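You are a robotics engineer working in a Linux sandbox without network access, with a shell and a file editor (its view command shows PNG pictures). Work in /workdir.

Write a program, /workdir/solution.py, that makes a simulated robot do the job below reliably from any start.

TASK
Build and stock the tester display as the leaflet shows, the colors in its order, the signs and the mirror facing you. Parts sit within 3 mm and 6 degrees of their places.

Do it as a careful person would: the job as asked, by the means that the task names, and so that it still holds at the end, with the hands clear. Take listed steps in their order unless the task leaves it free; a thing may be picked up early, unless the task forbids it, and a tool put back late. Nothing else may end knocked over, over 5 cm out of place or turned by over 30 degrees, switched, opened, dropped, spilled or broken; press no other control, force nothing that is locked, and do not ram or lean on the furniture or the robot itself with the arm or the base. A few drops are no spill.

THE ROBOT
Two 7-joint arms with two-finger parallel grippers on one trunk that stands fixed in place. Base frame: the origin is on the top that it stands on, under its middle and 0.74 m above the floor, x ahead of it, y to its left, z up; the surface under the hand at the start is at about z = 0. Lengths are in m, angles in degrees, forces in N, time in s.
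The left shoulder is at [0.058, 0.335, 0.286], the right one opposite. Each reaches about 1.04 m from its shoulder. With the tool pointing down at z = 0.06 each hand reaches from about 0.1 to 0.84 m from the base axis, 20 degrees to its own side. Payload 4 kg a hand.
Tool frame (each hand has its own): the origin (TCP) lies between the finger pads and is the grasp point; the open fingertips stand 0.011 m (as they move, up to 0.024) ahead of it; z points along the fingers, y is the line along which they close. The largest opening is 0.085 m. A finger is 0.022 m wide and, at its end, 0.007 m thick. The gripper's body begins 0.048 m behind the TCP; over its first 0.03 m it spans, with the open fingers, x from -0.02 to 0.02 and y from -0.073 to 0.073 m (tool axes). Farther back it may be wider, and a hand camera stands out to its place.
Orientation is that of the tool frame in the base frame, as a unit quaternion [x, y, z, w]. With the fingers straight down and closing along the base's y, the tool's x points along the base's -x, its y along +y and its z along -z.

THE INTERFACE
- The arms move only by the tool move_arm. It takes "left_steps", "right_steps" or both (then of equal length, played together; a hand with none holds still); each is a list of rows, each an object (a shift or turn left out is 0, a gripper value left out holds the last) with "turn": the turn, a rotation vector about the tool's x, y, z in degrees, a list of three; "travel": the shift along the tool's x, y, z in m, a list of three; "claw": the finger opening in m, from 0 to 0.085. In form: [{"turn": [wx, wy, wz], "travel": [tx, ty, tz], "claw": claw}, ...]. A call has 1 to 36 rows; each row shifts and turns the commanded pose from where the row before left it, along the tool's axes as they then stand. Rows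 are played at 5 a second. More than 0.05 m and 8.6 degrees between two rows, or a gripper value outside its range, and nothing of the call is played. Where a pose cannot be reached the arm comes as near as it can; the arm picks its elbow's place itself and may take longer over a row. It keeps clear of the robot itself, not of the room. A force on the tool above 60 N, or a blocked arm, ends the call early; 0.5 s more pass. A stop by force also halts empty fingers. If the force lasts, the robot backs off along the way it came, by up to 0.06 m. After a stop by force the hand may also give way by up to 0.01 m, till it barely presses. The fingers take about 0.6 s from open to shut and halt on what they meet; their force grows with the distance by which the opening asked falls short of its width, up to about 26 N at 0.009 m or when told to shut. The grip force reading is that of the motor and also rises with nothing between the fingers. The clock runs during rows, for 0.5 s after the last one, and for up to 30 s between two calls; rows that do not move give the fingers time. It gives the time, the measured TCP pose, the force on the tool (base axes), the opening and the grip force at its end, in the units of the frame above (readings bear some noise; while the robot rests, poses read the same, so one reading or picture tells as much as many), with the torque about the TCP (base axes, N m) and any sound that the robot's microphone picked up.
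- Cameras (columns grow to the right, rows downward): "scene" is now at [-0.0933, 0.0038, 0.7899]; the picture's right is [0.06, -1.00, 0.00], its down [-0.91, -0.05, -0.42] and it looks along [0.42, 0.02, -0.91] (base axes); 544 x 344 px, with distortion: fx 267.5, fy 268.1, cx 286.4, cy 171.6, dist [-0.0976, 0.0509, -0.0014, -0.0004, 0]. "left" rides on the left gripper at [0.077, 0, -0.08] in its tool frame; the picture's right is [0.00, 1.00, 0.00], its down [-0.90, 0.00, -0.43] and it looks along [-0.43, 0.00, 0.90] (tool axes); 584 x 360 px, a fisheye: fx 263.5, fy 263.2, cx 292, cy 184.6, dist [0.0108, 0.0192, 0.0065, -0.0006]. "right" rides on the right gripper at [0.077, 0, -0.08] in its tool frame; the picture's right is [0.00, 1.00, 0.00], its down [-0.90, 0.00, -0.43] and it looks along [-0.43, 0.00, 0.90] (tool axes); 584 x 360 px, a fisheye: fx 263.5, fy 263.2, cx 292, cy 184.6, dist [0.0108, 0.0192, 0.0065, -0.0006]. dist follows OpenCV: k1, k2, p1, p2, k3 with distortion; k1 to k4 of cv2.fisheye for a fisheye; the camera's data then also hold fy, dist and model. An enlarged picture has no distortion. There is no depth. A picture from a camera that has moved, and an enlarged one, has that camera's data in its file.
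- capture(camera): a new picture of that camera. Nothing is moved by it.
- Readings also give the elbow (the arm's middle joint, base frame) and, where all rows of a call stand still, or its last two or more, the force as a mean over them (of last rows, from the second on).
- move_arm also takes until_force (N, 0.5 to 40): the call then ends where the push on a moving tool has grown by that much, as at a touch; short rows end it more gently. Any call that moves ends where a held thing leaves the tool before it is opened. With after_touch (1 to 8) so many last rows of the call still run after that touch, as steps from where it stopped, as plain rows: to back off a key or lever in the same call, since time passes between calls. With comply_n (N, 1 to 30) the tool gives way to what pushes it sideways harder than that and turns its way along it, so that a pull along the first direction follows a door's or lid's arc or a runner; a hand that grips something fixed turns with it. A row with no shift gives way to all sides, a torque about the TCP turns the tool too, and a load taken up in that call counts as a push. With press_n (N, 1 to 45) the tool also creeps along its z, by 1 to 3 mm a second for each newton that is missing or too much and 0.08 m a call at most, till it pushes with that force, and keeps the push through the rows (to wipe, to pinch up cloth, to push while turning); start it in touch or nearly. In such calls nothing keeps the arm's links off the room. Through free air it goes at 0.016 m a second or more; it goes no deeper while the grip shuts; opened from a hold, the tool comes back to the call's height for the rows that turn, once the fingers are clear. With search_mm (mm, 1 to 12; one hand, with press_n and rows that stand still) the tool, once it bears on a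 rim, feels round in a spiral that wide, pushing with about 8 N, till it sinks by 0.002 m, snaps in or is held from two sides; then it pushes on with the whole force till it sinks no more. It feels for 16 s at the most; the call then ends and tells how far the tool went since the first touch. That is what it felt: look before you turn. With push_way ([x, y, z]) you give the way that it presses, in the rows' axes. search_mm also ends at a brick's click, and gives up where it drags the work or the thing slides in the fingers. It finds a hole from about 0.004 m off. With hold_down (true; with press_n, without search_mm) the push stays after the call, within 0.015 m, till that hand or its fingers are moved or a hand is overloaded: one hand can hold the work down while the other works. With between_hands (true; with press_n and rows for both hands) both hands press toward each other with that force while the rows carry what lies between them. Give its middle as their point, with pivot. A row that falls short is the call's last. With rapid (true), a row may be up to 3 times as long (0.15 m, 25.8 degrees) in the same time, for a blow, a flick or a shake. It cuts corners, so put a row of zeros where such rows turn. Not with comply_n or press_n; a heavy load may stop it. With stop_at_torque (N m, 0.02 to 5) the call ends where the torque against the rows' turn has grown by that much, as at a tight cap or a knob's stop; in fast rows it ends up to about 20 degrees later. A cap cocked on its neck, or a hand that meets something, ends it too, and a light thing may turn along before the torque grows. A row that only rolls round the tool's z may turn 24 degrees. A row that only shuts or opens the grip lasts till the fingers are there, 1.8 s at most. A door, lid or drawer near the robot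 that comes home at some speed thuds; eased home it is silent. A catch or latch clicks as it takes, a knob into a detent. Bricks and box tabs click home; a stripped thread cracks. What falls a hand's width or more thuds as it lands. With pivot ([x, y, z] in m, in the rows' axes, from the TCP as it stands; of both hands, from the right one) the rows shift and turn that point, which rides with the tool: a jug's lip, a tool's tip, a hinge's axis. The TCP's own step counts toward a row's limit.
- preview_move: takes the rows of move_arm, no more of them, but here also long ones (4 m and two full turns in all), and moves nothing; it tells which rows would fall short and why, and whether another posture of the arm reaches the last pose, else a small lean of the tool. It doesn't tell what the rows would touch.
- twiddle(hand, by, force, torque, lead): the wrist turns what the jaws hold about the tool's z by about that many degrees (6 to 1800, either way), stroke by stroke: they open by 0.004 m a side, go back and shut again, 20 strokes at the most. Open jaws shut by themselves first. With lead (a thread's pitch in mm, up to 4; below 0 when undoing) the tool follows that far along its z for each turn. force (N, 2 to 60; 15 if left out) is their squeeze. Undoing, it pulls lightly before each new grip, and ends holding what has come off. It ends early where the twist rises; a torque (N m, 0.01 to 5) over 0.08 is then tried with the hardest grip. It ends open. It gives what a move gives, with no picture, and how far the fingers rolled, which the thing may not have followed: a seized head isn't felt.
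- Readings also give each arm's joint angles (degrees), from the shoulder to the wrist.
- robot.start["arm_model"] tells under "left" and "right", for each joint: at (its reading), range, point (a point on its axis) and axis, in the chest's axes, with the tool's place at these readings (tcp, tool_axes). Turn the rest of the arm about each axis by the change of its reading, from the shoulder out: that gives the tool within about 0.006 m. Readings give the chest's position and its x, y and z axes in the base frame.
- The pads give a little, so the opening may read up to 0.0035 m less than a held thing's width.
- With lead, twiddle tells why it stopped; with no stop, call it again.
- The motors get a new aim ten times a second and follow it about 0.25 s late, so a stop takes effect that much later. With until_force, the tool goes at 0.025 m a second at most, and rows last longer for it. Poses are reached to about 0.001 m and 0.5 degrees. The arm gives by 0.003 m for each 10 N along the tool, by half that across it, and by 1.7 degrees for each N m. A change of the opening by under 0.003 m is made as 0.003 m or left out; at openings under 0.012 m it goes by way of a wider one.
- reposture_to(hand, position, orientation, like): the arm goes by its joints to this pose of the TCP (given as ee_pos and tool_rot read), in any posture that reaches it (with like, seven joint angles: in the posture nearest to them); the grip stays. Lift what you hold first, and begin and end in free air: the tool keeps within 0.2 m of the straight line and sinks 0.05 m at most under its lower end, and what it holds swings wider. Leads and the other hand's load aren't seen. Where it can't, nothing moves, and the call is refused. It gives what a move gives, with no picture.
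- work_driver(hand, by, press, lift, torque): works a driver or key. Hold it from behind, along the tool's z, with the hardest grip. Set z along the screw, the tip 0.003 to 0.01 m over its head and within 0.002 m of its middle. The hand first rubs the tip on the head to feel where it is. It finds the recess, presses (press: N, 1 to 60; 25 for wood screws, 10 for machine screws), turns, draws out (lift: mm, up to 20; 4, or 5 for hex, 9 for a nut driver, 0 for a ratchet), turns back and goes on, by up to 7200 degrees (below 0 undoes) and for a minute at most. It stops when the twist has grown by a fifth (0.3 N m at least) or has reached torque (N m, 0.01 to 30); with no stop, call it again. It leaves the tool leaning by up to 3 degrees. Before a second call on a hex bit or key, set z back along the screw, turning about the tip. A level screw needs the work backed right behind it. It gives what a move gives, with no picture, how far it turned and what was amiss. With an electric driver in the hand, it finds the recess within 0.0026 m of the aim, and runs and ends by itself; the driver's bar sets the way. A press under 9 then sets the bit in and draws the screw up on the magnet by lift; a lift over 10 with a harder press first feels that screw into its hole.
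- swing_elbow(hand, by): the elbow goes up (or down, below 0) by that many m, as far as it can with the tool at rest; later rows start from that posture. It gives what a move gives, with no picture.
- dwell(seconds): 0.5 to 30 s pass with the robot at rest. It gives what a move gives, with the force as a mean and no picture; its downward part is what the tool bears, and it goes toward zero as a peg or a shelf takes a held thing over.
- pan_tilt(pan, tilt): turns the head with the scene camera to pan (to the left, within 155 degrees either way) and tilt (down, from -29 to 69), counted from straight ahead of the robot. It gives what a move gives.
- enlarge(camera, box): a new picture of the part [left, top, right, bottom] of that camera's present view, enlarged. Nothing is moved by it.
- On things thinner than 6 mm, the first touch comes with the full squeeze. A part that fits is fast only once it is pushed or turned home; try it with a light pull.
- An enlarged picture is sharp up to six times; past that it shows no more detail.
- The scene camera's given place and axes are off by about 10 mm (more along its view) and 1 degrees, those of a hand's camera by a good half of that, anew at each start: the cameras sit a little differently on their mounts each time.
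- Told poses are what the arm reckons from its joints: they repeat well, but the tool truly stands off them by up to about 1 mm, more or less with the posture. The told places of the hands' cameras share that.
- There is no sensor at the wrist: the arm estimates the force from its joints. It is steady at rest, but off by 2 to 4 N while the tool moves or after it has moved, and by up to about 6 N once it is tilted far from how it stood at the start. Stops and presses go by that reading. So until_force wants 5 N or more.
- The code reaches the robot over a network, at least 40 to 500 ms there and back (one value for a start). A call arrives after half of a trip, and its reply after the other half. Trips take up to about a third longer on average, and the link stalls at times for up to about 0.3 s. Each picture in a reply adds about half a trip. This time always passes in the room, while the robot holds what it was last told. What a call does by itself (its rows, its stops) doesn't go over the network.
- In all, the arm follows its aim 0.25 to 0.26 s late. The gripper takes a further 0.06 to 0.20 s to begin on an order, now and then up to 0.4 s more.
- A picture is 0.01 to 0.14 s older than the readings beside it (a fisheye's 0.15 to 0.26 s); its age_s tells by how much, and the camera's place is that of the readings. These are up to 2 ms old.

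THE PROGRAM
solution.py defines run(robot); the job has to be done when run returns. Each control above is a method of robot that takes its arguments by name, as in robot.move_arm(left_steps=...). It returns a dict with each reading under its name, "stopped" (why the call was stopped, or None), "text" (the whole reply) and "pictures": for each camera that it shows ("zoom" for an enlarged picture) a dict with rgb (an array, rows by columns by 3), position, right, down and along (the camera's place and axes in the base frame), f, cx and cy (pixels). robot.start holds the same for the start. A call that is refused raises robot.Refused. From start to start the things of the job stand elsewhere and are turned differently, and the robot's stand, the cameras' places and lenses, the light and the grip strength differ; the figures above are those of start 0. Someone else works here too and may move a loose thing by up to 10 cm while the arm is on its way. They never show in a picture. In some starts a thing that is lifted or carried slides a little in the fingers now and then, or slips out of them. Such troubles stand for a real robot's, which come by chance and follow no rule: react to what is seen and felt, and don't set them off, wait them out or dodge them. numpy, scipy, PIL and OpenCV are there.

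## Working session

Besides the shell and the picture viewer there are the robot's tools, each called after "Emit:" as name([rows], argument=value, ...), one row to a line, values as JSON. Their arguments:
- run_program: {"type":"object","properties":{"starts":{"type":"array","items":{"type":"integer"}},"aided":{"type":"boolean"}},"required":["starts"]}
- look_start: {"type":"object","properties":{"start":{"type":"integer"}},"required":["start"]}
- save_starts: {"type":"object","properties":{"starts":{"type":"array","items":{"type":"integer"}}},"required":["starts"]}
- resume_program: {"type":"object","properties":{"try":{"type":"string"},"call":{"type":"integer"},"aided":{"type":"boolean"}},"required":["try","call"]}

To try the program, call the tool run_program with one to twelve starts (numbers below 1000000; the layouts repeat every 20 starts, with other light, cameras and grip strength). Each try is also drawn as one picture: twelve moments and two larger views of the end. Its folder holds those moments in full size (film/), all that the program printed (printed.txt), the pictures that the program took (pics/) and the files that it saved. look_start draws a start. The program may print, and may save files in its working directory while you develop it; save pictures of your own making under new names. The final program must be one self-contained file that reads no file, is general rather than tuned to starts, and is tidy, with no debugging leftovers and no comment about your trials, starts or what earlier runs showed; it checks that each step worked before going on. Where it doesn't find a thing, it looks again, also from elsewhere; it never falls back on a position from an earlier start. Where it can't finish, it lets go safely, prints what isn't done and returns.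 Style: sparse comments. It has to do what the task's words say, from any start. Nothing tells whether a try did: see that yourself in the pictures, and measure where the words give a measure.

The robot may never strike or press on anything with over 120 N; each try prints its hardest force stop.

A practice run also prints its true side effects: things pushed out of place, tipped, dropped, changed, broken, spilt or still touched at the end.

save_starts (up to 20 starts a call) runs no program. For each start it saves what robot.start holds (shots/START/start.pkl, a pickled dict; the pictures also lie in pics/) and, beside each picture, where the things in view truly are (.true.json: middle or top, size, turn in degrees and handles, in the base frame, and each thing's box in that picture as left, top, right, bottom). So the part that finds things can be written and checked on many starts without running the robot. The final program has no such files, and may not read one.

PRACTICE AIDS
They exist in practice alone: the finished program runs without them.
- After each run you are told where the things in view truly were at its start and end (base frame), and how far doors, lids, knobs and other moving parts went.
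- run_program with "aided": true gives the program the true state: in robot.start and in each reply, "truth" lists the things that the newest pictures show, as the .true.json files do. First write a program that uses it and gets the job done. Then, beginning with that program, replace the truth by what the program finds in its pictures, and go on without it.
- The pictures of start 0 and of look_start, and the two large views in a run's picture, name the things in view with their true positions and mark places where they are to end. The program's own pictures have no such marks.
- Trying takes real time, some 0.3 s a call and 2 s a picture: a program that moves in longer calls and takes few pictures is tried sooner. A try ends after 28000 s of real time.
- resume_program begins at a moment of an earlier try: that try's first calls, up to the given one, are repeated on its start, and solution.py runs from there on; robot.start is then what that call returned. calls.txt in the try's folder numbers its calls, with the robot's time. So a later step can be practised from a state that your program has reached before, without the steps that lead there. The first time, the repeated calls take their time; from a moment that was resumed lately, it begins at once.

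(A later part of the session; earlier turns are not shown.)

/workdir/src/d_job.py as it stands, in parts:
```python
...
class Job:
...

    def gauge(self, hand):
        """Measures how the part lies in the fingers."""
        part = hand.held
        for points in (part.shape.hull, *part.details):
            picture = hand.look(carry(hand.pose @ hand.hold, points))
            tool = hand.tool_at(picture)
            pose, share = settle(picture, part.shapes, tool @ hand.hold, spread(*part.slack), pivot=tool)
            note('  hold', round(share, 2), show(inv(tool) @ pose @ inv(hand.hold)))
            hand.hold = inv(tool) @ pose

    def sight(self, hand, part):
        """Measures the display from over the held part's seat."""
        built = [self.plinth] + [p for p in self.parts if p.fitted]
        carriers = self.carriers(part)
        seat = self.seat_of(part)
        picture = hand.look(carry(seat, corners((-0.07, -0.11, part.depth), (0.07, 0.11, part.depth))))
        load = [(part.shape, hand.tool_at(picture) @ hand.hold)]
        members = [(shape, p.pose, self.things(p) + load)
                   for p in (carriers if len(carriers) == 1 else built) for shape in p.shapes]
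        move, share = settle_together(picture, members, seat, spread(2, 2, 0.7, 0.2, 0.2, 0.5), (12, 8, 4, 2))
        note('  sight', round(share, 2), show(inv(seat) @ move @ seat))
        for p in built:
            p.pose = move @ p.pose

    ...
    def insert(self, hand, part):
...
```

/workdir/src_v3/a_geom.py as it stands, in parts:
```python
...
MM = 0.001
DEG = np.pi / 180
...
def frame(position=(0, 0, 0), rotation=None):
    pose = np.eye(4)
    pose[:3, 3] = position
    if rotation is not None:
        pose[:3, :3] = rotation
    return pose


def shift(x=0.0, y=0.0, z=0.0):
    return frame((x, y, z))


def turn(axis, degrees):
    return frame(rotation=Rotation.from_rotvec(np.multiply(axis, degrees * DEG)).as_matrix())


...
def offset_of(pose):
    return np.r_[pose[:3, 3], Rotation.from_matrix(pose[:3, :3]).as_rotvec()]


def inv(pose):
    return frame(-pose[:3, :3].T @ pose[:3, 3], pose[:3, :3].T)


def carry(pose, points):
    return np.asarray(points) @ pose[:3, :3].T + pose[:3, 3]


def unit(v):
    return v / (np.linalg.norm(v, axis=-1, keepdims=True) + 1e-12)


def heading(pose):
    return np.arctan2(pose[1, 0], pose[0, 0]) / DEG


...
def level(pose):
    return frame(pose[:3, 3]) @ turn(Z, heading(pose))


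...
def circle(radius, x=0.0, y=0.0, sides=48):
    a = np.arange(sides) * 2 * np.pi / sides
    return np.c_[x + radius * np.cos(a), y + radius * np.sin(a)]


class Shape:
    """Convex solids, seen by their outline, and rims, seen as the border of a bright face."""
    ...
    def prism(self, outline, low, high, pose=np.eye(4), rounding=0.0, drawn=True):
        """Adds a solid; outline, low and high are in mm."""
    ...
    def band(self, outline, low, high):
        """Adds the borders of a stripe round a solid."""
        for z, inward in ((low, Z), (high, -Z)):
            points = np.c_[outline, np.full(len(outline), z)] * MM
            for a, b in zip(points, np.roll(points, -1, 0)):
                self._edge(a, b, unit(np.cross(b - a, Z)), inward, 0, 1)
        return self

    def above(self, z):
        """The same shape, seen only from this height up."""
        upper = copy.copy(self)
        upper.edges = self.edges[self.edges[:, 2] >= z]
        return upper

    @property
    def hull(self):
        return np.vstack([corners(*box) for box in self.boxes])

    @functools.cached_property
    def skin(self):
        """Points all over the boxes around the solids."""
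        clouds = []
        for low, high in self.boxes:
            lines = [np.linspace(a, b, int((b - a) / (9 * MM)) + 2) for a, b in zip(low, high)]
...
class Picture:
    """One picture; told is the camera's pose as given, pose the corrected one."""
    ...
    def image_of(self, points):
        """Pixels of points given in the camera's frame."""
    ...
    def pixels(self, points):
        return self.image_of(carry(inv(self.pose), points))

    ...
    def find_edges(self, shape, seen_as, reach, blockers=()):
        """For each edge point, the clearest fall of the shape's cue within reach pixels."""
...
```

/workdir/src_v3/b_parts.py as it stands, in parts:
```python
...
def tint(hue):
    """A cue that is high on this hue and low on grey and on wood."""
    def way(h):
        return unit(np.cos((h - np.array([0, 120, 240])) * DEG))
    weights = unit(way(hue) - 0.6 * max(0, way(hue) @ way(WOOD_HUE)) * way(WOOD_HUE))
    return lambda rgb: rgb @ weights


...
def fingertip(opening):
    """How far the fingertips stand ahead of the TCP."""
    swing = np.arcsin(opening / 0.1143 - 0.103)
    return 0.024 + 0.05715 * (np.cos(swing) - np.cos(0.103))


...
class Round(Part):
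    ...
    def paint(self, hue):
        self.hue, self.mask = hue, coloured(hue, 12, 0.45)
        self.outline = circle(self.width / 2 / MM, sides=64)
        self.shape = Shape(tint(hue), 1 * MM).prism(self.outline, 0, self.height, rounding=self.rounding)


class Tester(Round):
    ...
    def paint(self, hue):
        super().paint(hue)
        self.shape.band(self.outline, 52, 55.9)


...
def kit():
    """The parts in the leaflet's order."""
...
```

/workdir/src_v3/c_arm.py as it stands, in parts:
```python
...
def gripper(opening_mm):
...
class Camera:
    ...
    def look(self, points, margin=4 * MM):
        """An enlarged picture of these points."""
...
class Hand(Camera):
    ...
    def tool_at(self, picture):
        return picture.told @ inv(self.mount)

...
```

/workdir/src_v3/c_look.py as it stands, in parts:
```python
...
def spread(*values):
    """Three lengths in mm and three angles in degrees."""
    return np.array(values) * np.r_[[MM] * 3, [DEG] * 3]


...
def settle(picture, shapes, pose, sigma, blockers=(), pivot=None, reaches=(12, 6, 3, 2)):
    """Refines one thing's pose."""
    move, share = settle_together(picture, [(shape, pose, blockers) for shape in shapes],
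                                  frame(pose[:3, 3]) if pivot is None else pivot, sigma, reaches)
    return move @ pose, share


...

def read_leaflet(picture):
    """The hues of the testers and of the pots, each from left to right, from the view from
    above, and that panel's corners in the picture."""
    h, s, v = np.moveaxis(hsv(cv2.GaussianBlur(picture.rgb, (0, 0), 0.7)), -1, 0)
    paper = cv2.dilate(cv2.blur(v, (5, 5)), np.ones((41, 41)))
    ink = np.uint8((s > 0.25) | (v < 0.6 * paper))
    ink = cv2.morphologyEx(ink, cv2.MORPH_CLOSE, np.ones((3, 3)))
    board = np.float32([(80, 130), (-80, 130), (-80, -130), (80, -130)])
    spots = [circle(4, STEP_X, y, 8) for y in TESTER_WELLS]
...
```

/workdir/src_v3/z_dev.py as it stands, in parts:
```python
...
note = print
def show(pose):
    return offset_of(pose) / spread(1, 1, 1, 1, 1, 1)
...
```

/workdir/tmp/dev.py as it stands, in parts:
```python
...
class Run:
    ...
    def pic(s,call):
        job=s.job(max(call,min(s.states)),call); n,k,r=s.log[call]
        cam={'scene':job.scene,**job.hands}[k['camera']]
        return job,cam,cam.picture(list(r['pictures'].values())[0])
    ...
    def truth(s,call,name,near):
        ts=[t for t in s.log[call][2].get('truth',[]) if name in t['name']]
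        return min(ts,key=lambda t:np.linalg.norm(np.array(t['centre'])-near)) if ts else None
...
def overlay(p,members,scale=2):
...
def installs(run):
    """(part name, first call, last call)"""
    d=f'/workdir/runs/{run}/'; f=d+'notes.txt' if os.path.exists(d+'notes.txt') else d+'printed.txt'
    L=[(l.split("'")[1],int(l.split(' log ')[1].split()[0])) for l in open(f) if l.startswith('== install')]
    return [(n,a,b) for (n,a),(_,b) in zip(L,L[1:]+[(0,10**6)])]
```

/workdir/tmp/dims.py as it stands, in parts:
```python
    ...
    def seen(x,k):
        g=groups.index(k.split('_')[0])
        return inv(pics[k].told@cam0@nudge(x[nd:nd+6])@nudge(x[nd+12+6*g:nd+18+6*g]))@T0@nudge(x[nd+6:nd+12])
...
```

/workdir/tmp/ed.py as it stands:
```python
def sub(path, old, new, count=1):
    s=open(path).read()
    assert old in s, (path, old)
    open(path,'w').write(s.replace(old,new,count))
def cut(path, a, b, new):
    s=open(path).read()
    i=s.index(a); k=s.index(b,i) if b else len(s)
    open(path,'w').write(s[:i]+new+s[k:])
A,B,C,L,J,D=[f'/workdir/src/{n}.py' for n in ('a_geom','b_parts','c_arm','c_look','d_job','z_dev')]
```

View /workdir/tmp/a.png

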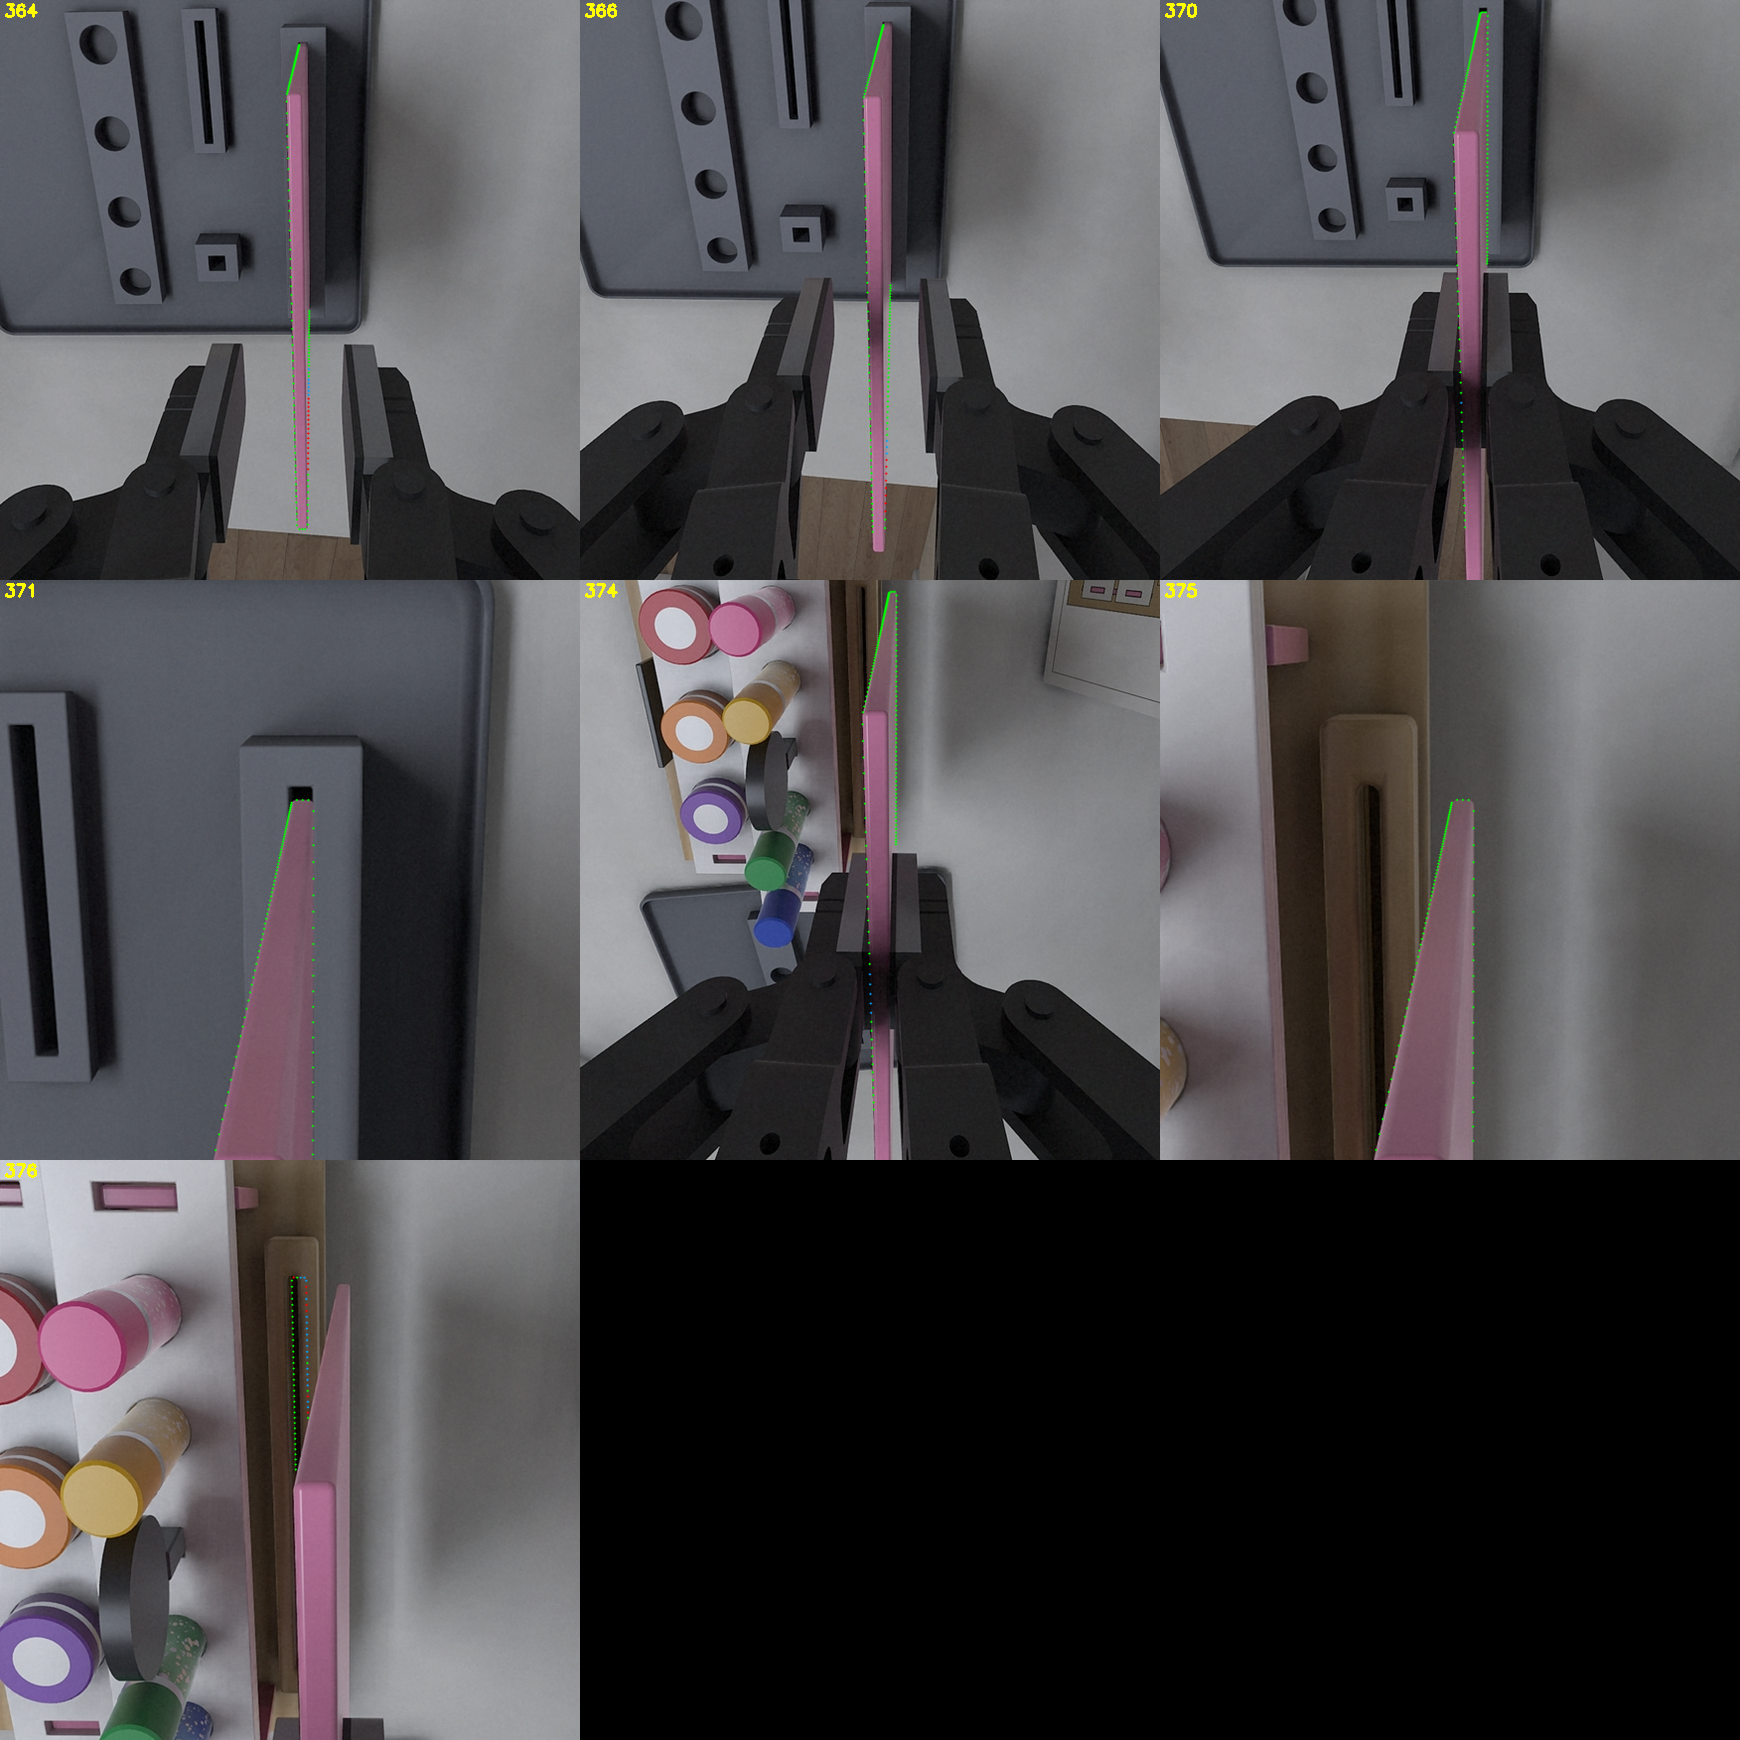

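```bash
cd /workdir && python - <<'EOF'
import sys; sys.path.insert(0,'tmp')
from ed import *
cut(A,"    def above(self, z):","    @property\n    def hull",'''    def only(self, test):
        """The same shape, seen only by the edge points that pass a test."""
        less = copy.copy(self)
        less.edges = self.edges[test(self.edges[:, :3])]
        return less

    def above(self, z):
        return self.only(lambda points: points[:, 2] >= z)

''')
cut(J,"    def gauge(self, hand):","    def sight(self",'''    def gauge(self, hand):
        """Measures how the part lies in the fingers, where it may have slid."""
        part = hand.held
        for points in (part.shape.hull, *part.details):
            picture = hand.look(carry(hand.pose @ hand.hold, points), 8 * MM)
            tool = hand.tool_at(picture)
            pose, share = in_fingers(picture, part, tool, hand.hold)
            note('  hold', round(share, 2), show(inv(tool) @ pose @ inv(hand.hold)))
            hand.hold = inv(tool) @ pose

''')
sub(L,"def read_leaflet(",'''def in_fingers(picture, part, tool, hold):
    """The pose of a held part, which may have slid down, and the share of its edges met."""
    def fitted(pose):
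        def off_the_pads(points):
            x, y, z = carry(inv(tool) @ pose, points).T
            return ((np.abs(x) > 15 * MM) | (np.abs(y) < part.width / 2 - 2 * MM)
                    | (z > fingertip(part.width) + 5 * MM))
        shapes = [shape.only(off_the_pads) for shape in part.shapes]
        return settle(picture, shapes, pose, spread(*part.slack), pivot=tool)

    tries = [fitted(shift(z=-drop * MM) @ tool @ hold) for drop in (0, 2, 4, 6, 8, 10, 13)]
    best = max(tries, key=lambda found: found[1])
    return tries[0] if tries[0][1] > best[1] - 0.02 else best


def read_leaflet(''')
EOF
cat > tmp/g1.py <<'EOF'
exec(open('/workdir/tmp/dev.py').read())
import time
def gauges(runs):
    out=[]
    for run in runs:
        R=Run(run)
        for name,a,b in installs(run):
            for f in R.fits:
                if not a<f['call']<=b or R.log[f['call']][1]['camera']=='scene': continue
                now=R.now(f['call']); h=R.log[f['call']][1]['camera']
                job,cam,p=R.pic(f['call']); part=[q for q in job.parts if q.name==name][0]
                tool=cam.tool_at(p)
                if abs(cam.opening-part.width)<.0035 and np.linalg.norm(carry(inv(tool)@f['before'],part.touch))<.025:
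                    t=R.truth(f['call'],'',carry(f['before'],(part.shape.hull.min(0)+part.shape.hull.max(0))/2))
                    out.append(dict(run=run,call=f['call'],name=name,hue=getattr(part,'hue',None),data=p.data,corr=cam.correction,bal=cam.balance,tool=tool,opening=cam.opening,hold=inv(tool)@f['before'],old=f['after'],truth=t))
    return out
G=gauges(['015_start%d'%i for i in (1,2,3,4,6,7,8,11,12,15)])
pickle.dump(G,open('/workdir/tmp/G.pkl','wb')); print(len(G))
EOF
python tmp/g1.py
cat > tmp/g2.py <<'EOF'
exec(open('/workdir/tmp/dev.py').read())
import time
G=pickle.load(open('/workdir/tmp/G.pkl','rb'))
def load(g):
    part=[q for q in kit() if q.name==g['name']][0]
    if g['hue'] is not None: part.paint(g['hue'])
    return part,Picture(g['data'],g['corr'],g['bal'],[(gripper(round(g['opening']/MM)),g['tool'])])
if __name__=='__main__':
  want=sys.argv[1].split(','); pert=float(sys.argv[2]) if len(sys.argv)>2 else 0
  for w in want:
    rows=[];seen=set();t0=time.time()
    for g in G:
        if not g['name'].startswith(w) and not g['name'].endswith(w) or (w in('tester','pot') and 'tier' in g['name']): continue
        key=(g['run'],g['name'])
        if key not in seen: first=g['hold']
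        elif len(sys.argv)<=3: continue
        seen.add(key)
        part,p=load(g)
        pose,share=in_fingers(p,part,g['tool'],shift(z=-pert*MM)@first)
        d=show(inv(g['tool'])@pose@inv(first))
        mid=carry(pose,(part.shape.hull.min(0)+part.shape.hull.max(0))/2)
        e=g['tool'][:3,:3].T@(mid-g['truth']['centre'])/MM
        rows.append(np.r_[share,d,e])
        if np.abs(e).max()>1.9 or share<.6: print('   ',g['run'],g['call'],g['name'],rows[-1])
    rows=np.array(rows); print(w,len(rows),'mean',np.median(rows,0),'\n      std',rows.std(0),'minshare',rows[:,0].min().round(2),'t',round((time.time()-t0)/len(rows),2))
EOF
python tmp/g2.py side,tier,mirror,tester,pot,small,header
```

```text
276
    015_start2 79 right side [ 0.99  0.47 -0.27 -0.29 -0.08 -0.09  0.05  2.15 -0.71  0.67]
side 20 mean [ 0.97  0.12 -0.27 -0.23 -0.05 -0.18 -0.01  0.25 -0.13 -0.42] 
      std [0.06 0.37 0.38 1.75 0.27 0.13 0.13 0.73 0.51 0.55] minshare 0.7 t 0.14
tier 20 mean [ 0.94  0.31 -0.01  0.04  0.07 -0.11  0.02  0.28  0.06 -0.3 ] 
      std [0.04 0.4  0.34 0.14 0.15 0.05 0.08 0.65 0.45 0.45] minshare 0.88 t 0.2
    015_start12 151 mirror [ 0.66  0.42  0.78 -0.25  0.16  0.35  0.05  1.91  0.85  0.78]
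mirror 9 mean [ 0.66  0.02  0.12 -0.05 -0.02  0.08  0.05  0.46  0.39  0.1 ] 
      std [0.02 0.24 0.53 0.31 0.62 0.18 0.17 0.54 0.57 0.45] minshare 0.6 t 0.2
    015_start1 184 tester 4 [ 0.89  1.84  0.6  -0.22  0.3  -1.9   0.    2.49  0.83 -1.51]
    015_start1 232 tester 2 [ 0.9   1.01  0.68 -0.47  0.33 -1.68 -0.    2.53  0.26 -1.23]
    015_start1 266 tester 1 [ 0.83  1.48 -0.79 -0.35 -0.58 -1.67 -0.    2.06  0.45 -0.83]
    015_start2 183 tester 4 [ 0.89  1.54 -0.25 -0.06 -0.   -1.71  0.    0.72 -0.6  -2.05]
    015_start2 205 tester 3 [ 0.67  1.62 -0.88 -0.64 -0.26 -1.82 -0.    0.31 -0.62 -2.09]
    015_start3 176 tester 4 [ 0.82  1.13  0.86 -0.18  0.51 -1.77 -0.    2.87 -0.39 -1.26]
    015_start3 199 tester 3 [ 0.73  1.51  0.62 -0.19  0.17 -1.69 -0.    2.31 -0.   -1.27]
    015_start3 221 tester 2 [ 0.87  1.04 -0.2  -0.26  0.17 -1.75 -0.    2.43 -0.09 -0.79]
    015_start3 246 tester 1 [ 0.91  1.    0.1  -0.26  0.32 -1.84  0.    2.29 -0.47 -1.01]
    015_start6 166 tester 4 [ 0.9   1.16  1.18 -0.74  0.63 -1.76  0.    1.53  1.79 -1.94]
    015_start6 190 tester 3 [ 0.89  1.21  0.84 -0.37  0.41 -1.76  0.    0.77  1.38 -2.14]
    015_start7 170 tester 4 [ 0.86  0.6   1.08 -0.31  0.48 -1.68  0.    2.37  2.05 -0.77]
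    015_start7 193 tester 3 [ 0.88  1.    0.31 -0.16  0.27 -1.71 -0.    2.19  1.8  -0.74]
    015_start7 218 tester 2 [ 0.85  1.01  1.2  -0.41  0.59 -1.81  0.    2.79  1.16 -0.47]
    015_start7 242 tester 1 [ 0.79  1.53  1.25 -0.71  0.22 -1.93 -0.    2.63  1.16 -1.2 ]
    015_start12 176 tester 4 [ 0.74  1.35  1.26 -1.04  0.88 -1.46  0.    2.48  0.99 -0.35]
    015_start12 226 tester 2 [ 0.9   0.99  0.49 -0.1   0.43 -1.57 -0.    2.91  0.44 -0.25]
    015_start12 264 tester 1 [ 0.87  1.39  0.8  -0.89  0.64 -1.45  0.    3.05  1.42 -0.32]
    015_start15 226 tester 2 [ 0.91  1.61  0.5  -0.9   0.27 -1.52  0.    2.44  0.57 -1.28]
tester 36 mean [ 0.89  1.28  0.61 -0.38  0.41 -1.67  0.    1.65  0.67 -1.03] 
      std [0.08 0.34 0.61 0.27 0.37 0.27 0.   0.82 0.74 0.63] minshare 0.62 t 0.15
    015_start3 271 pot 1 [ 0.82 -0.06 -0.08  0.04 -0.1   0.01 -0.    1.97  0.53 -0.59]
    015_start7 266 pot 1 [ 0.97 -0.29  1.3   0.19 -0.05  0.06 -0.    1.11  2.17 -0.16]
    015_start7 309 pot 3 [ 0.67 -0.49  0.37  0.03 -0.26 -0.03 -0.    2.12  0.11  0.13]
pot 24 mean [ 0.83 -0.01  0.33  0.11 -0.03  0.01 -0.    0.77  0.36 -0.02] 
      std [0.08 0.33 0.52 0.19 0.21 0.12 0.   0.97 0.69 0.5 ] minshare 0.67 t 0.14
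    015_start3 339 small sign [ 0.95  0.09  0.19  0.07 -0.16 -0.64 -0.06  2.13  0.28  0.09]
small 9 mean [ 0.93 -0.44  0.19  0.32 -0.29 -0.33 -0.19  0.27  0.42  0.27] 
      std [0.01 0.46 0.36 0.27 0.16 0.16 0.17 0.77 0.73 0.69] minshare 0.92 t 0.17
    015_start6 370 header sign [ 1.   -1.85  0.84  5.92  0.32  0.46  0.18 -2.07  0.03  5.34]
    015_start11 374 header sign [ 1.   -0.8   0.25  3.56  0.15  0.13  0.18 -0.13 -0.4   3.61]
    015_start12 391 header sign [ 1.    0.12  0.69  1.64  0.24 -0.01  0.11  1.62  0.4   2.27]
header 8 mean [ 1.   -0.08  0.18  1.41  0.12  0.05  0.18  0.03 -0.1   1.47] 
      std [0.   0.74 0.3  2.09 0.14 0.14 0.07 1.05 0.58 1.94] minshare 0.99 t 0.12
```

```bash
cd /workdir && cat > tmp/g3.py <<'EOF'
__name__='x'; exec(open('/workdir/tmp/g2.py').read())
ims=[]
for a in sys.argv[1].split(','):
    run,call=a.split(':'); g=[g for g in G if g['run']=='015_start'+run and g['call']==int(call)][0]
    part,p=load(g); pose,share=in_fingers(p,part,g['tool'],g['hold'])
    for q in ([pose] if len(sys.argv)<3 else [pose,g['tool']@g['hold']]):
        im=overlay(p,[(s,q,()) for s in part.shapes],3)
        at=p.pixels(carry(q,part.shape.hull))*3; x0,x1=int(max(0,at[:,0].min()-30)),int(at[:,0].max()+30)
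        ims.append(im[:,x0:x1])
h=1100
cv2.imwrite('/workdir/tmp/a.png',np.hstack([cv2.resize(i,None,fx=h/i.shape[0],fy=h/i.shape[0],interpolation=cv2.INTER_AREA)[:h] for i in ims])[:,:,::-1])
EOF
python tmp/g3.py 3:176,1:184 both
```

```text
(no output)
```

View /workdir/tmp/a.png

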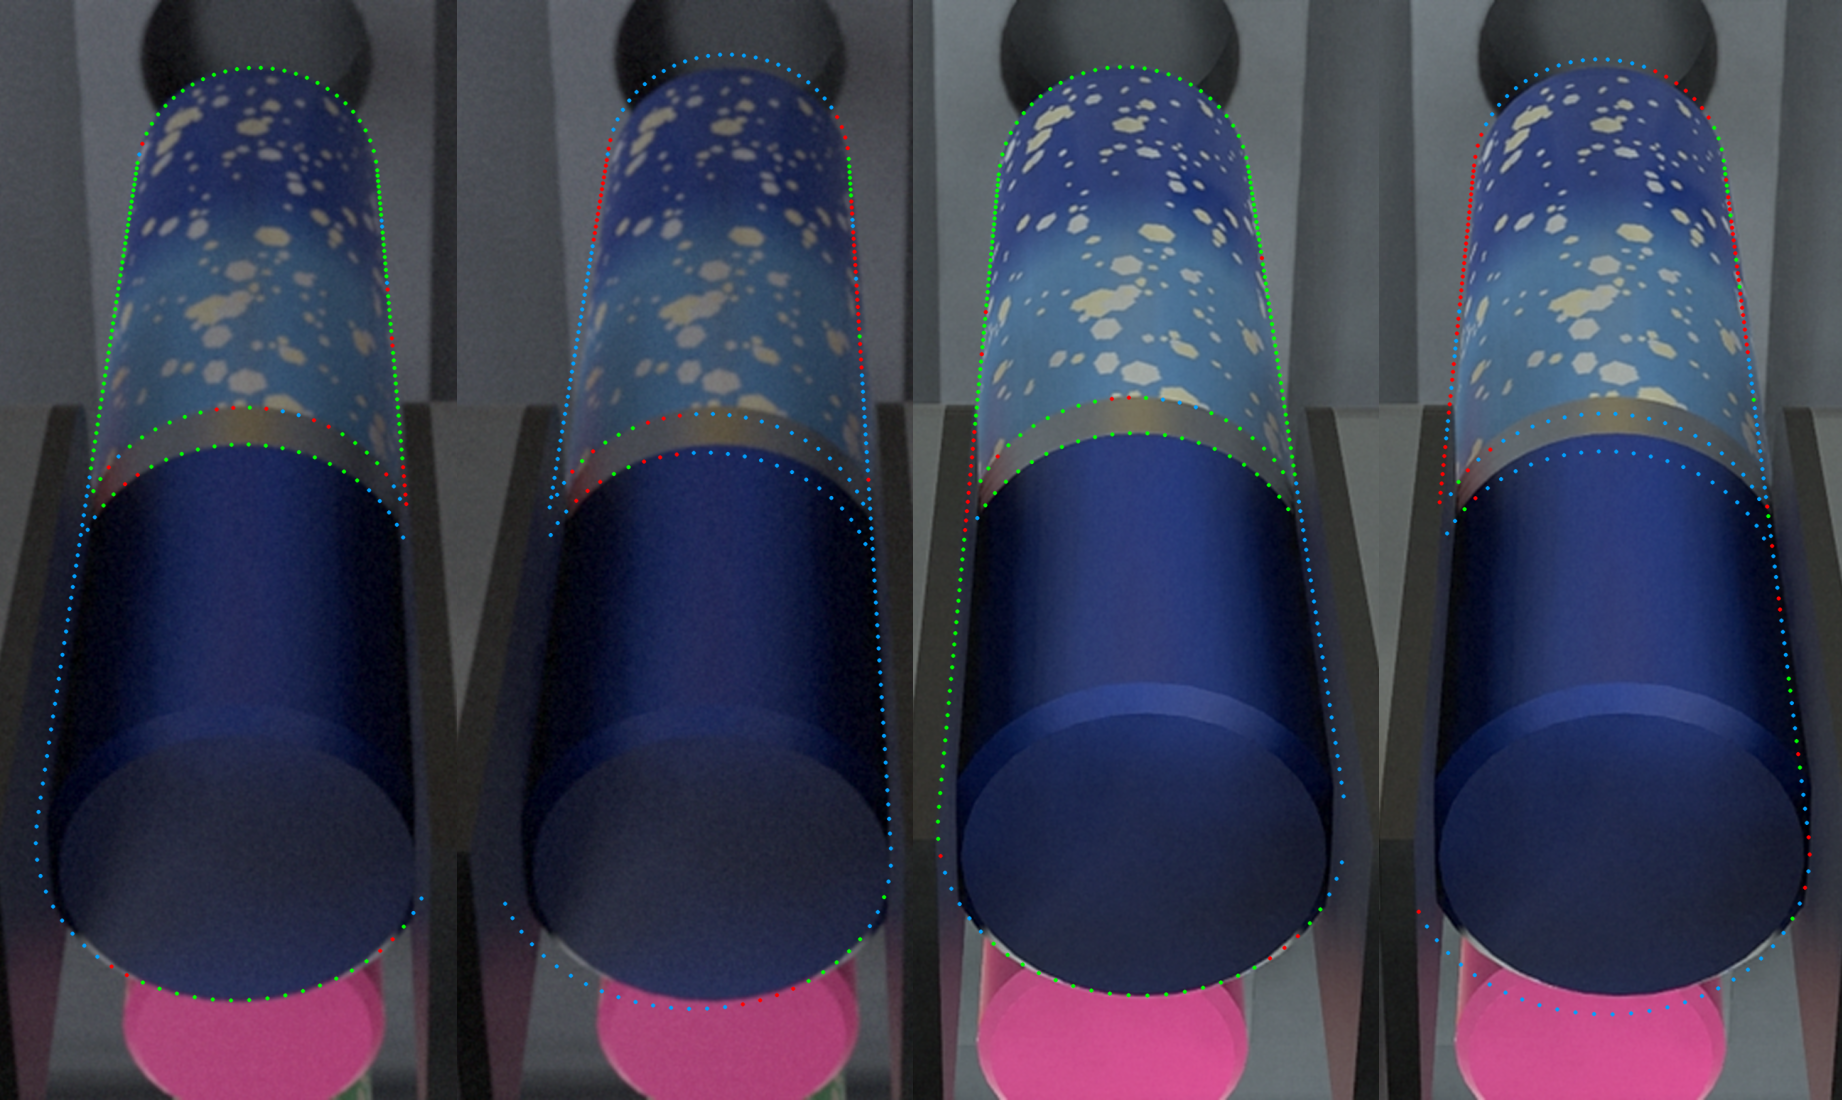

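```bash
cd /workdir && cat > tmp/g4.py <<'EOF'
__name__='x'; exec(open('/workdir/tmp/g2.py').read())
seen=set(); S=[]
for g in G:
    if g['name'].startswith('tester') and 'tier' not in g['name'] and (g['run'],g['name']) not in seen: seen.add((g['run'],g['name'])); S.append(g)
for b,c in ((1.2,1.2),(2,1.2),(3,1.2),(4,1.2),(5,1.2),(3,1.0),(3,1.5)):
    rows=[]
    for g in S:
        part,p=load(g)
        o=circle(9.95,sides=64)
        part.shape=Shape(tint(g['hue']),MM).prism(o,b,78-c).prism(circle(10-c,sides=64),78-c,78).band(o,52,55.9)
        pose,share=in_fingers(p,part,g['tool'],g['hold'])
        e=g['tool'][:3,:3].T@(carry(pose,(0,0,.039))-g['truth']['centre'])/MM
        rows.append(np.r_[share,show(inv(g['tool'])@pose@inv(g['hold'])),e])
    print(b,c,np.median(rows,0),np.std(rows,0))
EOF
python tmp/g4.py
```

```text
1.2 1.2 [ 0.83  2.17  0.6  -1.67  0.4  -1.84  0.    2.48  0.67 -2.19] [0.05 0.34 0.62 0.24 0.39 0.3  0.   0.84 0.74 0.66]
2 1.2 [ 0.83  1.95  0.6  -1.55  0.39 -1.5   0.    2.5   0.67 -2.06] [0.06 0.33 0.62 0.22 0.39 0.24 0.   0.85 0.74 0.68]
3 1.2 [ 0.78  1.7   0.61 -1.37  0.4  -1.05  0.    2.68  0.71 -1.91] [0.08 0.33 0.61 0.21 0.37 0.19 0.   0.85 0.74 0.72]
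4 1.2 [ 0.71  1.46  0.58 -1.18  0.34 -0.55 -0.    2.34  0.74 -1.58] [0.08 0.66 0.61 0.8  0.34 0.3  0.   0.97 0.75 1.23]
5 1.2 [ 0.69  1.07  0.54 -0.9   0.27  0.01 -0.    1.99  0.66 -0.83] [0.07 1.01 0.59 1.24 0.33 0.43 0.   1.11 0.74 1.52]
3 1.0 [ 0.85  1.37  0.6  -0.85  0.42 -0.94  0.    2.36  0.7  -1.37] [0.05 0.32 0.64 0.2  0.4  0.17 0.   0.85 0.74 0.66]
3 1.5 [ 0.72  0.81  0.58  0.08  0.37 -0.76  0.    2.16  0.62 -0.43] [0.07 0.71 0.6  0.91 0.37 0.22 0.   1.02 0.74 1.01]
```

```bash
cd /workdir && cat > tmp/g4.py <<'EOF'
__name__='x'; exec(open('/workdir/tmp/g2.py').read())
seen=set(); S=[]
for g in G:
    if g['name'].startswith('tester') and 'tier' not in g['name'] and (g['run'],g['name']) not in seen: seen.add((g['run'],g['name'])); S.append(g)
R={};E=[]
for g in S:
    part,p=load(g)
    pose,share=settle(p,[part.shape.only(lambda q:(q[:,2]>.005)&(q[:,2]<.045))],g['tool']@g['hold'],spread(.001,2,.001,1,.001,.001),pivot=g['tool'],reaches=(20,12,6,3,2))
    E.append(g['tool'][:3,:3].T@(carry(pose,(0,0,.039))-g['truth']['centre'])/MM)
    seenas=inv(p.pose)@pose
    pts,found,normals,st=p.find_edges(part.shape,seenas,9)
    r=((found-p.image_of(carry(seenas,pts)))*normals).sum(1)*carry(seenas,pts)[:,2]/p.data['f']/MM
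    y=np.abs(carry(inv(g['tool'])@pose,pts)[:,1])/MM; z=pts[:,2]/MM
    for k,m in dict(foot=(z<3)&(y<4),foot2=(z<3)&(y>6)&(y<8.5),low=(z>5)&(z<20),mid=(z>25)&(z<42),b52=(abs(z-52)<.01)&(y<5),b56=(abs(z-55.9)<.01)&(y<5),top=(z>75)&(y<4),top2=(z>75)&(y>5)&(y<7)).items():
        if (m&(st>1.5)).sum(): R.setdefault(k,[]).append(np.median(r[m&(st>1.5)]))
print(np.median(E,0),np.std(E,0))
for k,v in R.items(): print(k,len(v),np.percentile(v,[10,25,50,75,90]))
EOF
python tmp/g4.py
```

```text
[ 1.65  0.68 -0.47] [1.   0.76 0.69]
foot 35 [-1.25 -1.11 -1.   -0.68 -0.43]
foot2 36 [-0.92 -0.81 -0.72 -0.48 -0.29]
low 36 [-0.15 -0.11 -0.08 -0.04  0.  ]
mid 36 [-0.08 -0.06 -0.03  0.01  0.03]
b52 35 [-0.71 -0.48 -0.39 -0.23 -0.15]
b56 35 [0.15 0.27 0.38 0.49 0.73]
top2 36 [-0.68 -0.56 -0.33 -0.21 -0.14]
top 34 [-0.67 -0.43 -0.3  -0.18 -0.02]
```

```bash
cd /workdir && cat > tmp/t3.py <<'EOF'
exec(open('/workdir/tmp/dev.py').read())
res={}
for run in ['015_start%d'%i for i in (1,2,3,4,6,7,8,11,12,15)]:
    R=Run(run)
    for name,a,b in installs(run):
        fs=[f for f in R.fits if a<f['call']<=b]
        part=[q for q in kit() if q.name==name][0]
        if isinstance(part,Round): part.paint(0)
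        kind=type(part).__name__
        for i,f in enumerate(fs[:3 if kind!='Header' else 2]):
            if f['share']<.5 or not f['tool']: continue
            mid=carry(f['after'],(part.shape.hull.min(0)+part.shape.hull.max(0))/2)
            t=R.truth(f['call'],'',mid); tool=f['tool'][0]
            if t is None or np.linalg.norm(mid-t['centre'])>.006: continue
            res.setdefault((kind,i),[]).append(np.r_[tool[:3,:3].T@(mid-t['centre'])/MM,np.linalg.norm(mid-tool[:3,3])/MM,offset_of(inv(tool)@frame(tool[:3,3],f['after'][:3,:3]@level(f['after'])[:3,:3].T@tool[:3,:3]))[3:5]/DEG])
for k,v in res.items(): print(k,len(v),np.median(v,0),np.std(v,0)[:3])
EOF
python tmp/t3.py; grep -hE "^(left|right) [01]" runs/015_start*/printed.txt | cut -c1-6,24-140
```

```text
('Side', 0) 20 [ -0.11   0.09  -0.02 225.85  -0.04  -0.09] [0.6  0.43 0.24]
('Side', 1) 20 [  0.28  -0.16  -0.43 106.42  -0.06  -0.1 ] [0.68 0.48 0.38]
('Side', 2) 20 [ 0.42 -0.11 -0.43 64.59 -0.07 -0.12] [0.63 0.5  0.39]
('Tier', 0) 20 [ -0.12   0.15  -0.75 257.5   -0.     0.08] [0.67 0.56 0.28]
('Tier', 1) 20 [ 0.3   0.12 -0.56 90.98  0.03  0.02] [0.6  0.52 0.38]
('Tier', 2) 20 [ 0.45  0.18 -0.56 45.88  0.04 -0.  ] [0.67 0.46 0.35]
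('Mirror', 0) 9 [  0.25   0.53  -0.14 227.23  -0.    -0.  ] [0.51 0.5  0.23]
('Mirror', 1) 9 [ 0.5   0.49 -0.3  95.91 -0.   -0.11] [0.56 0.47 0.44]
('Mirror', 2) 9 [ 0.51  0.69 -0.36 51.1   0.   -0.1 ] [0.66 0.48 0.54]
('Tester', 0) 36 [  0.64   0.22  -0.38 226.48   0.05   0.27] [0.69 0.65 0.32]
('Tester', 1) 36 [  1.22   0.64  -0.81 111.71   0.04   0.51] [0.74 0.74 0.57]
('Tester', 2) 36 [ 1.72  0.68 -0.74 67.16  0.02  0.55] [0.81 0.77 0.57]
('Pot', 0) 24 [  0.29   0.22  -0.32 251.18  -0.01  -0.07] [0.74 0.65 1.19]
('Pot', 1) 24 [ 0.64  0.1  -0.4  98.42 -0.02 -0.14] [0.77 0.63 0.61]
('Pot', 2) 23 [ 0.78  0.21 -0.26 53.52  0.01 -0.14] [0.77 0.66 0.64]
('SmallSign', 0) 9 [  0.16   0.52  -0.18 244.97   0.02   0.08] [0.52 0.55 0.16]
('SmallSign', 1) 9 [ 0.4   0.64 -0.16 92.39  0.04  0.02] [0.55 0.53 0.49]
('SmallSign', 2) 9 [ 0.24  0.58  0.12 47.76  0.07 -0.1 ] [0.61 0.55 0.52]
('Header', 0) 8 [  0.59   0.07   0.05 167.37   0.04  -0.  ] [0.94 0.62 0.22]
('Header', 1) 8 [  0.5    0.38   0.16 123.1    0.04  -0.02] [0.96 0.63 0.29]
left 0 [ 1.01 -0.13  6.82 -0.14  0.34 -0.16] [337.35   9.77   0.18   0.     0.     0.29]
right 1 [-2.27 -0.23 -6.69 -0.19 -0.26 -0.3 ] [336.98  11.16  -0.17   0.     0.     0.1 ]
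left 0 [-4.77  1.09 -5.01 -0.38  0.18 -0.42] [288.31  10.25   0.02   0.     0.     0.06]
right 2 [6.43 2.42 6.22 0.08 0.19 0.26] [287.94  10.09  -0.66   0.     0.    -0.12]
left 0 [ 0.89 -2.76 -8.16 -0.08  0.57 -0.96] [287.58  60.21   0.2    0.     0.     0.25]
right 4 [ 1.15 -3.17 -6.92 -0.87  0.37  0.41] [287.11  60.94  -1.6    0.     0.    -0.26]
left 0 [-0.4  -4.56  3.16 -0.55  0.25  0.19] [237.76  59.58   0.08   0.     0.    -0.14]
left 0 [-0.57 -3.95 -6.81 -0.6   0.75 -0.39] [237.68  10.23   0.75   0.     0.     0.12]
right 1 [0.94 1.74 1.17 0.22 0.04 0.05] [237.71  10.4   -0.61   0.     0.     0.05]
left 0 [-2.9  -3.52  1.93 -0.46  0.34  0.57] [337.93   8.68  -0.49   0.     0.    -0.  ]
right 2 [ 3.9   0.35 -1.27  0.34 -0.38  0.43] [337.2    9.37  -0.     0.     0.    -0.14]
left 0 [  2.16   2.61 -10.71   0.52   0.15   0.  ] [337.49 109.91  -0.13   0.     0.     0.19]
right 3 [ 5.21 -2.28 -0.78 -0.14  0.24  0.37] [337.09 110.39  -0.47   0.     0.     0.02]
left 0 [ 4.17 -7.02  5.14 -0.01  0.09  0.33] [287.48  60.01  -0.08   0.     0.     0.17]
right  [ 2.98 -3.88  0.3   0.08 -0.11 -0.7 ] [287.66  60.44  -1.07   0.     0.     0.24]
left 0 [-2.3   0.79  3.23 -0.17 -0.44 -0.09] [287.07 110.81   0.41   0.     0.     0.03]
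left 0 [ 2.03 -0.34 11.03  0.25 -0.11  0.4 ] [337.77 110.06   0.39   0.     0.    -0.18]
right 7 [ 5.25 -3.63 -7.83  0.35 -0.72 -0.22] [338.22 110.02   0.13   0.     0.    -0.19]
left 0 [-3.13  2.48 -2.7  -0.06 -0.16 -0.11] [337.63  60.76   0.29   0.     0.     0.17]
right  [ 0.69 -3.93  4.14 -0.12 -0.08  0.29] [338.65  61.31  -0.4    0.     0.     0.06]
left 0 [-3.61  3.03 -9.06  0.57 -0.21 -0.39] [287.83   9.51   0.17   0.     0.     0.01]
right 2 [-0.1  -1.47  8.99  0.2   0.07 -0.2 ] [287.59   9.45  -0.85   0.     0.    -0.16]
```

```bash
cd /workdir && cat > tmp/g4.py <<'EOF'
exec(open('/workdir/tmp/dev.py').read())
Rr={}
for run in ['015_start%d'%i for i in (1,2,3,6,7,8,11,12,15)]:
    R=Run(run)
    for name,a,b in installs(run):
        if not name.startswith('tester') or 'tier' in name: continue
        fs=[f for f in R.fits if a<f['call']<=b]
        for i,f in enumerate(fs[:4]):
            job,cam,p=R.pic(f['call']); part=[q for q in job.parts if q.name==name][0]; tool=cam.tool_at(p)
            t=R.truth(f['call'],'tester',carry(f['after'],(0,0,.039)))
            pose=frame(np.array(t['centre'])-(0,0,.039)+tool[:3,:3]@(0.4*MM,0,-0.3*MM))
            sides=part.shape.only(lambda q:(q[:,2]>.02)&(q[:,2]<.045))
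            pose,share=settle(p,[sides],pose,spread(.001,2,.001,.3,.001,.001),pivot=tool,reaches=(20,12,6,3,2))
            seenas=inv(p.pose)@pose
            pts,found,normals,st=p.find_edges(part.shape,seenas,[5,9,12,14][i])
            d=carry(seenas,pts)
            r=((found-p.image_of(d))*normals).sum(1)*d[:,2]/p.data['f']/MM
            y=np.abs(carry(inv(tool)@pose,pts)[:,1]-(inv(tool)@pose)[1,3])/MM; z=pts[:,2]/MM
            ang=np.degrees(np.arccos(unit(p.pose[:3,3]-carry(pose,pts))[:,2]))
            for k,m in dict(foot=(z<3)&(y<4)&(i==3),mid=(z>25)&(z<42),b52=(abs(z-52)<.01)&(y<5),b56=(abs(z-55.9)<.01)&(y<5),top=(z>75)&(y<4)).items():
                if (m&(st>1.5)).sum(): Rr.setdefault((k,i),[]).append((np.median(r[m&(st>1.5)]),np.median(ang[m])))
for k,v in sorted(Rr.items()): v=np.array(v); print(k,len(v),np.percentile(v[:,0],[25,50,75]),'angle',np.median(v[:,1]).round(1))
EOF
python tmp/g4.py
```

```text
('b52', 0) 23 [-0.65 -0.29  0.31] angle 13.4
('b52', 1) 31 [-1.04 -0.75  0.01] angle 20.9
('b52', 2) 29 [-1.24 -0.64 -0.02] angle 26.5
('b52', 3) 31 [-1.46 -0.97 -0.13] angle 32.4
('b56', 0) 23 [-0.35  0.28  0.63] angle 13.6
('b56', 1) 31 [-0.01  0.72  1.05] angle 21.3
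('b56', 2) 27 [-0.01  0.58  1.09] angle 27.1
('b56', 3) 31 [0.11 0.91 1.42] angle 33.4
('foot', 3) 36 [-0.57  0.43  0.76] angle 23.5
('mid', 0) 34 [-0.    0.02  0.06] angle 14.1
('mid', 1) 36 [-0.01  0.01  0.05] angle 21.3
('mid', 2) 36 [-0.02  0.01  0.04] angle 26.4
('mid', 3) 36 [-0.01  0.04  0.09] angle 31.5
('top', 0) 31 [-0.43 -0.01  0.29] angle 18.3
('top', 1) 34 [-0.77 -0.28  0.24] angle 29.3
('top', 2) 32 [-0.91 -0.37  0.19] angle 38.0
('top', 3) 32 [-1.14 -0.65  0.1 ] angle 47.0
```

```bash
cd /workdir && cat > tmp/g5.py <<'EOF'
exec(open('/workdir/tmp/dev.py').read())
S=[]
for run in ['015_start%d'%i for i in (1,2,3,6,7,8,11,12,15)]:
    R=Run(run)
    for name,a,b in installs(run):
        if not name.startswith('tester') or 'tier' in name or (run,name)==('015_start15','tester 1'): continue
        fs=[f for f in R.fits if a<f['call']<=b][:4]
        ps=[R.pic(f['call']) for f in fs]
        part=[q for q in ps[0][0].parts if q.name==name][0]
        g=[c for c in range(fs[2]['call'],fs[3]['call']) if R.log[c][0]=='move_arm' and R.log[c][1]['right_steps'][0].get('claw')==0][0]
        S.append((part,[p[2] for p in ps],fs[0]['before'],fs[0]['after'],R.job(g).hands['right'].pose,ps[3][1].tool_at(ps[3][2]),R.truth(fs[2]['call'],'tester',carry(fs[2]['after'],(0,0,.039)))['centre']))
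    del R
S=S[::2]
def ev(db,b,rt,r=9.97):
    rows=[]
    for part,ps,before,pose,gt,tool,tr in S:
        o=circle(r,sides=64)
        part.shape=Shape(part.shape.cue,MM).prism(o,b,78,rounding=rt).band(o,52+db,55.9+db)
        pose=shift(*pose[:2,3],.004)@turn(Z,heading(pose))
        for p in ps[:3]: pose,sh=settle(p,part.showing,pose,spread(2,2,.7,*part.wobble),reaches=(8,4,3,2))
        hold=inv(gt)@pose
        q,share=in_fingers(ps[3],part,tool,hold)
        e=gt[:3,:3].T@(carry(pose,(0,0,.039))-tr)/MM
        rows.append(np.r_[sh,e[0],e[2],(gt[:3,:3].T@pose[:3,2])[0]/DEG,share,show(inv(tool)@q@inv(hold))[[0,2,4]]])
    print(db,b,rt,r,'pre share,x,z,tilt',np.median(rows,0)[:4],'hand',np.median(rows,0)[4:],'sd',np.std(rows,0)[5:],flush=True)
for a in [(0,0,1.2),(-.5,0,1.2),(-1,0,1.2),(0,0,1.8),(0,0,2.4),(-.5,1.5,1.2),(-.5,1.5,1.8),(0,1.5,1.8),(0,1.5,2.4)]: ev(*a)
EOF
python tmp/g5.py
```

```text
0 0 1.2 9.97 pre share,x,z,tilt [ 0.8   2.09 -1.08  0.06] hand [ 0.89  1.12 -0.33 -1.74] sd [0.39 0.27 0.16]
-0.5 0 1.2 9.97 pre share,x,z,tilt [ 0.9   1.71 -0.41 -0.01] hand [ 0.88  0.97 -0.35 -1.37] sd [0.35 0.25 0.15]
-1 0 1.2 9.97 pre share,x,z,tilt [ 0.87  1.19 -0.07  0.23] hand [ 0.75  0.36 -0.02 -0.67] sd [0.34 0.31 0.13]
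0 0 1.8 9.97 pre share,x,z,tilt [ 0.8   1.81 -0.13  0.26] hand [ 0.79  1.27 -1.01 -1.25] sd [0.48 0.36 0.14]
0 0 2.4 9.97 pre share,x,z,tilt [ 0.82  1.79 -0.11  0.29] hand [ 0.74  1.15 -0.71 -0.82] sd [0.65 0.74 0.69]
-0.5 1.5 1.2 9.97 pre share,x,z,tilt [ 0.9   1.71 -0.41 -0.01] hand [ 0.9   0.49 -0.06 -0.64] sd [0.33 0.23 0.13]
-0.5 1.5 1.8 9.97 pre share,x,z,tilt [ 0.83  1.81 -0.62  0.17] hand [ 0.83  0.32  0.04 -0.28] sd [0.8  0.53 0.69]
0 1.5 1.8 9.97 pre share,x,z,tilt [ 0.81  1.81 -0.12  0.26] hand [ 0.82  0.52 -0.25 -0.41] sd [0.57 0.45 0.17]
0 1.5 2.4 9.97 pre share,x,z,tilt [ 0.82  1.79 -0.13  0.29] hand [ 0.74  0.46 -0.09 -0.19] sd [1.09 1.15 1.28]
```

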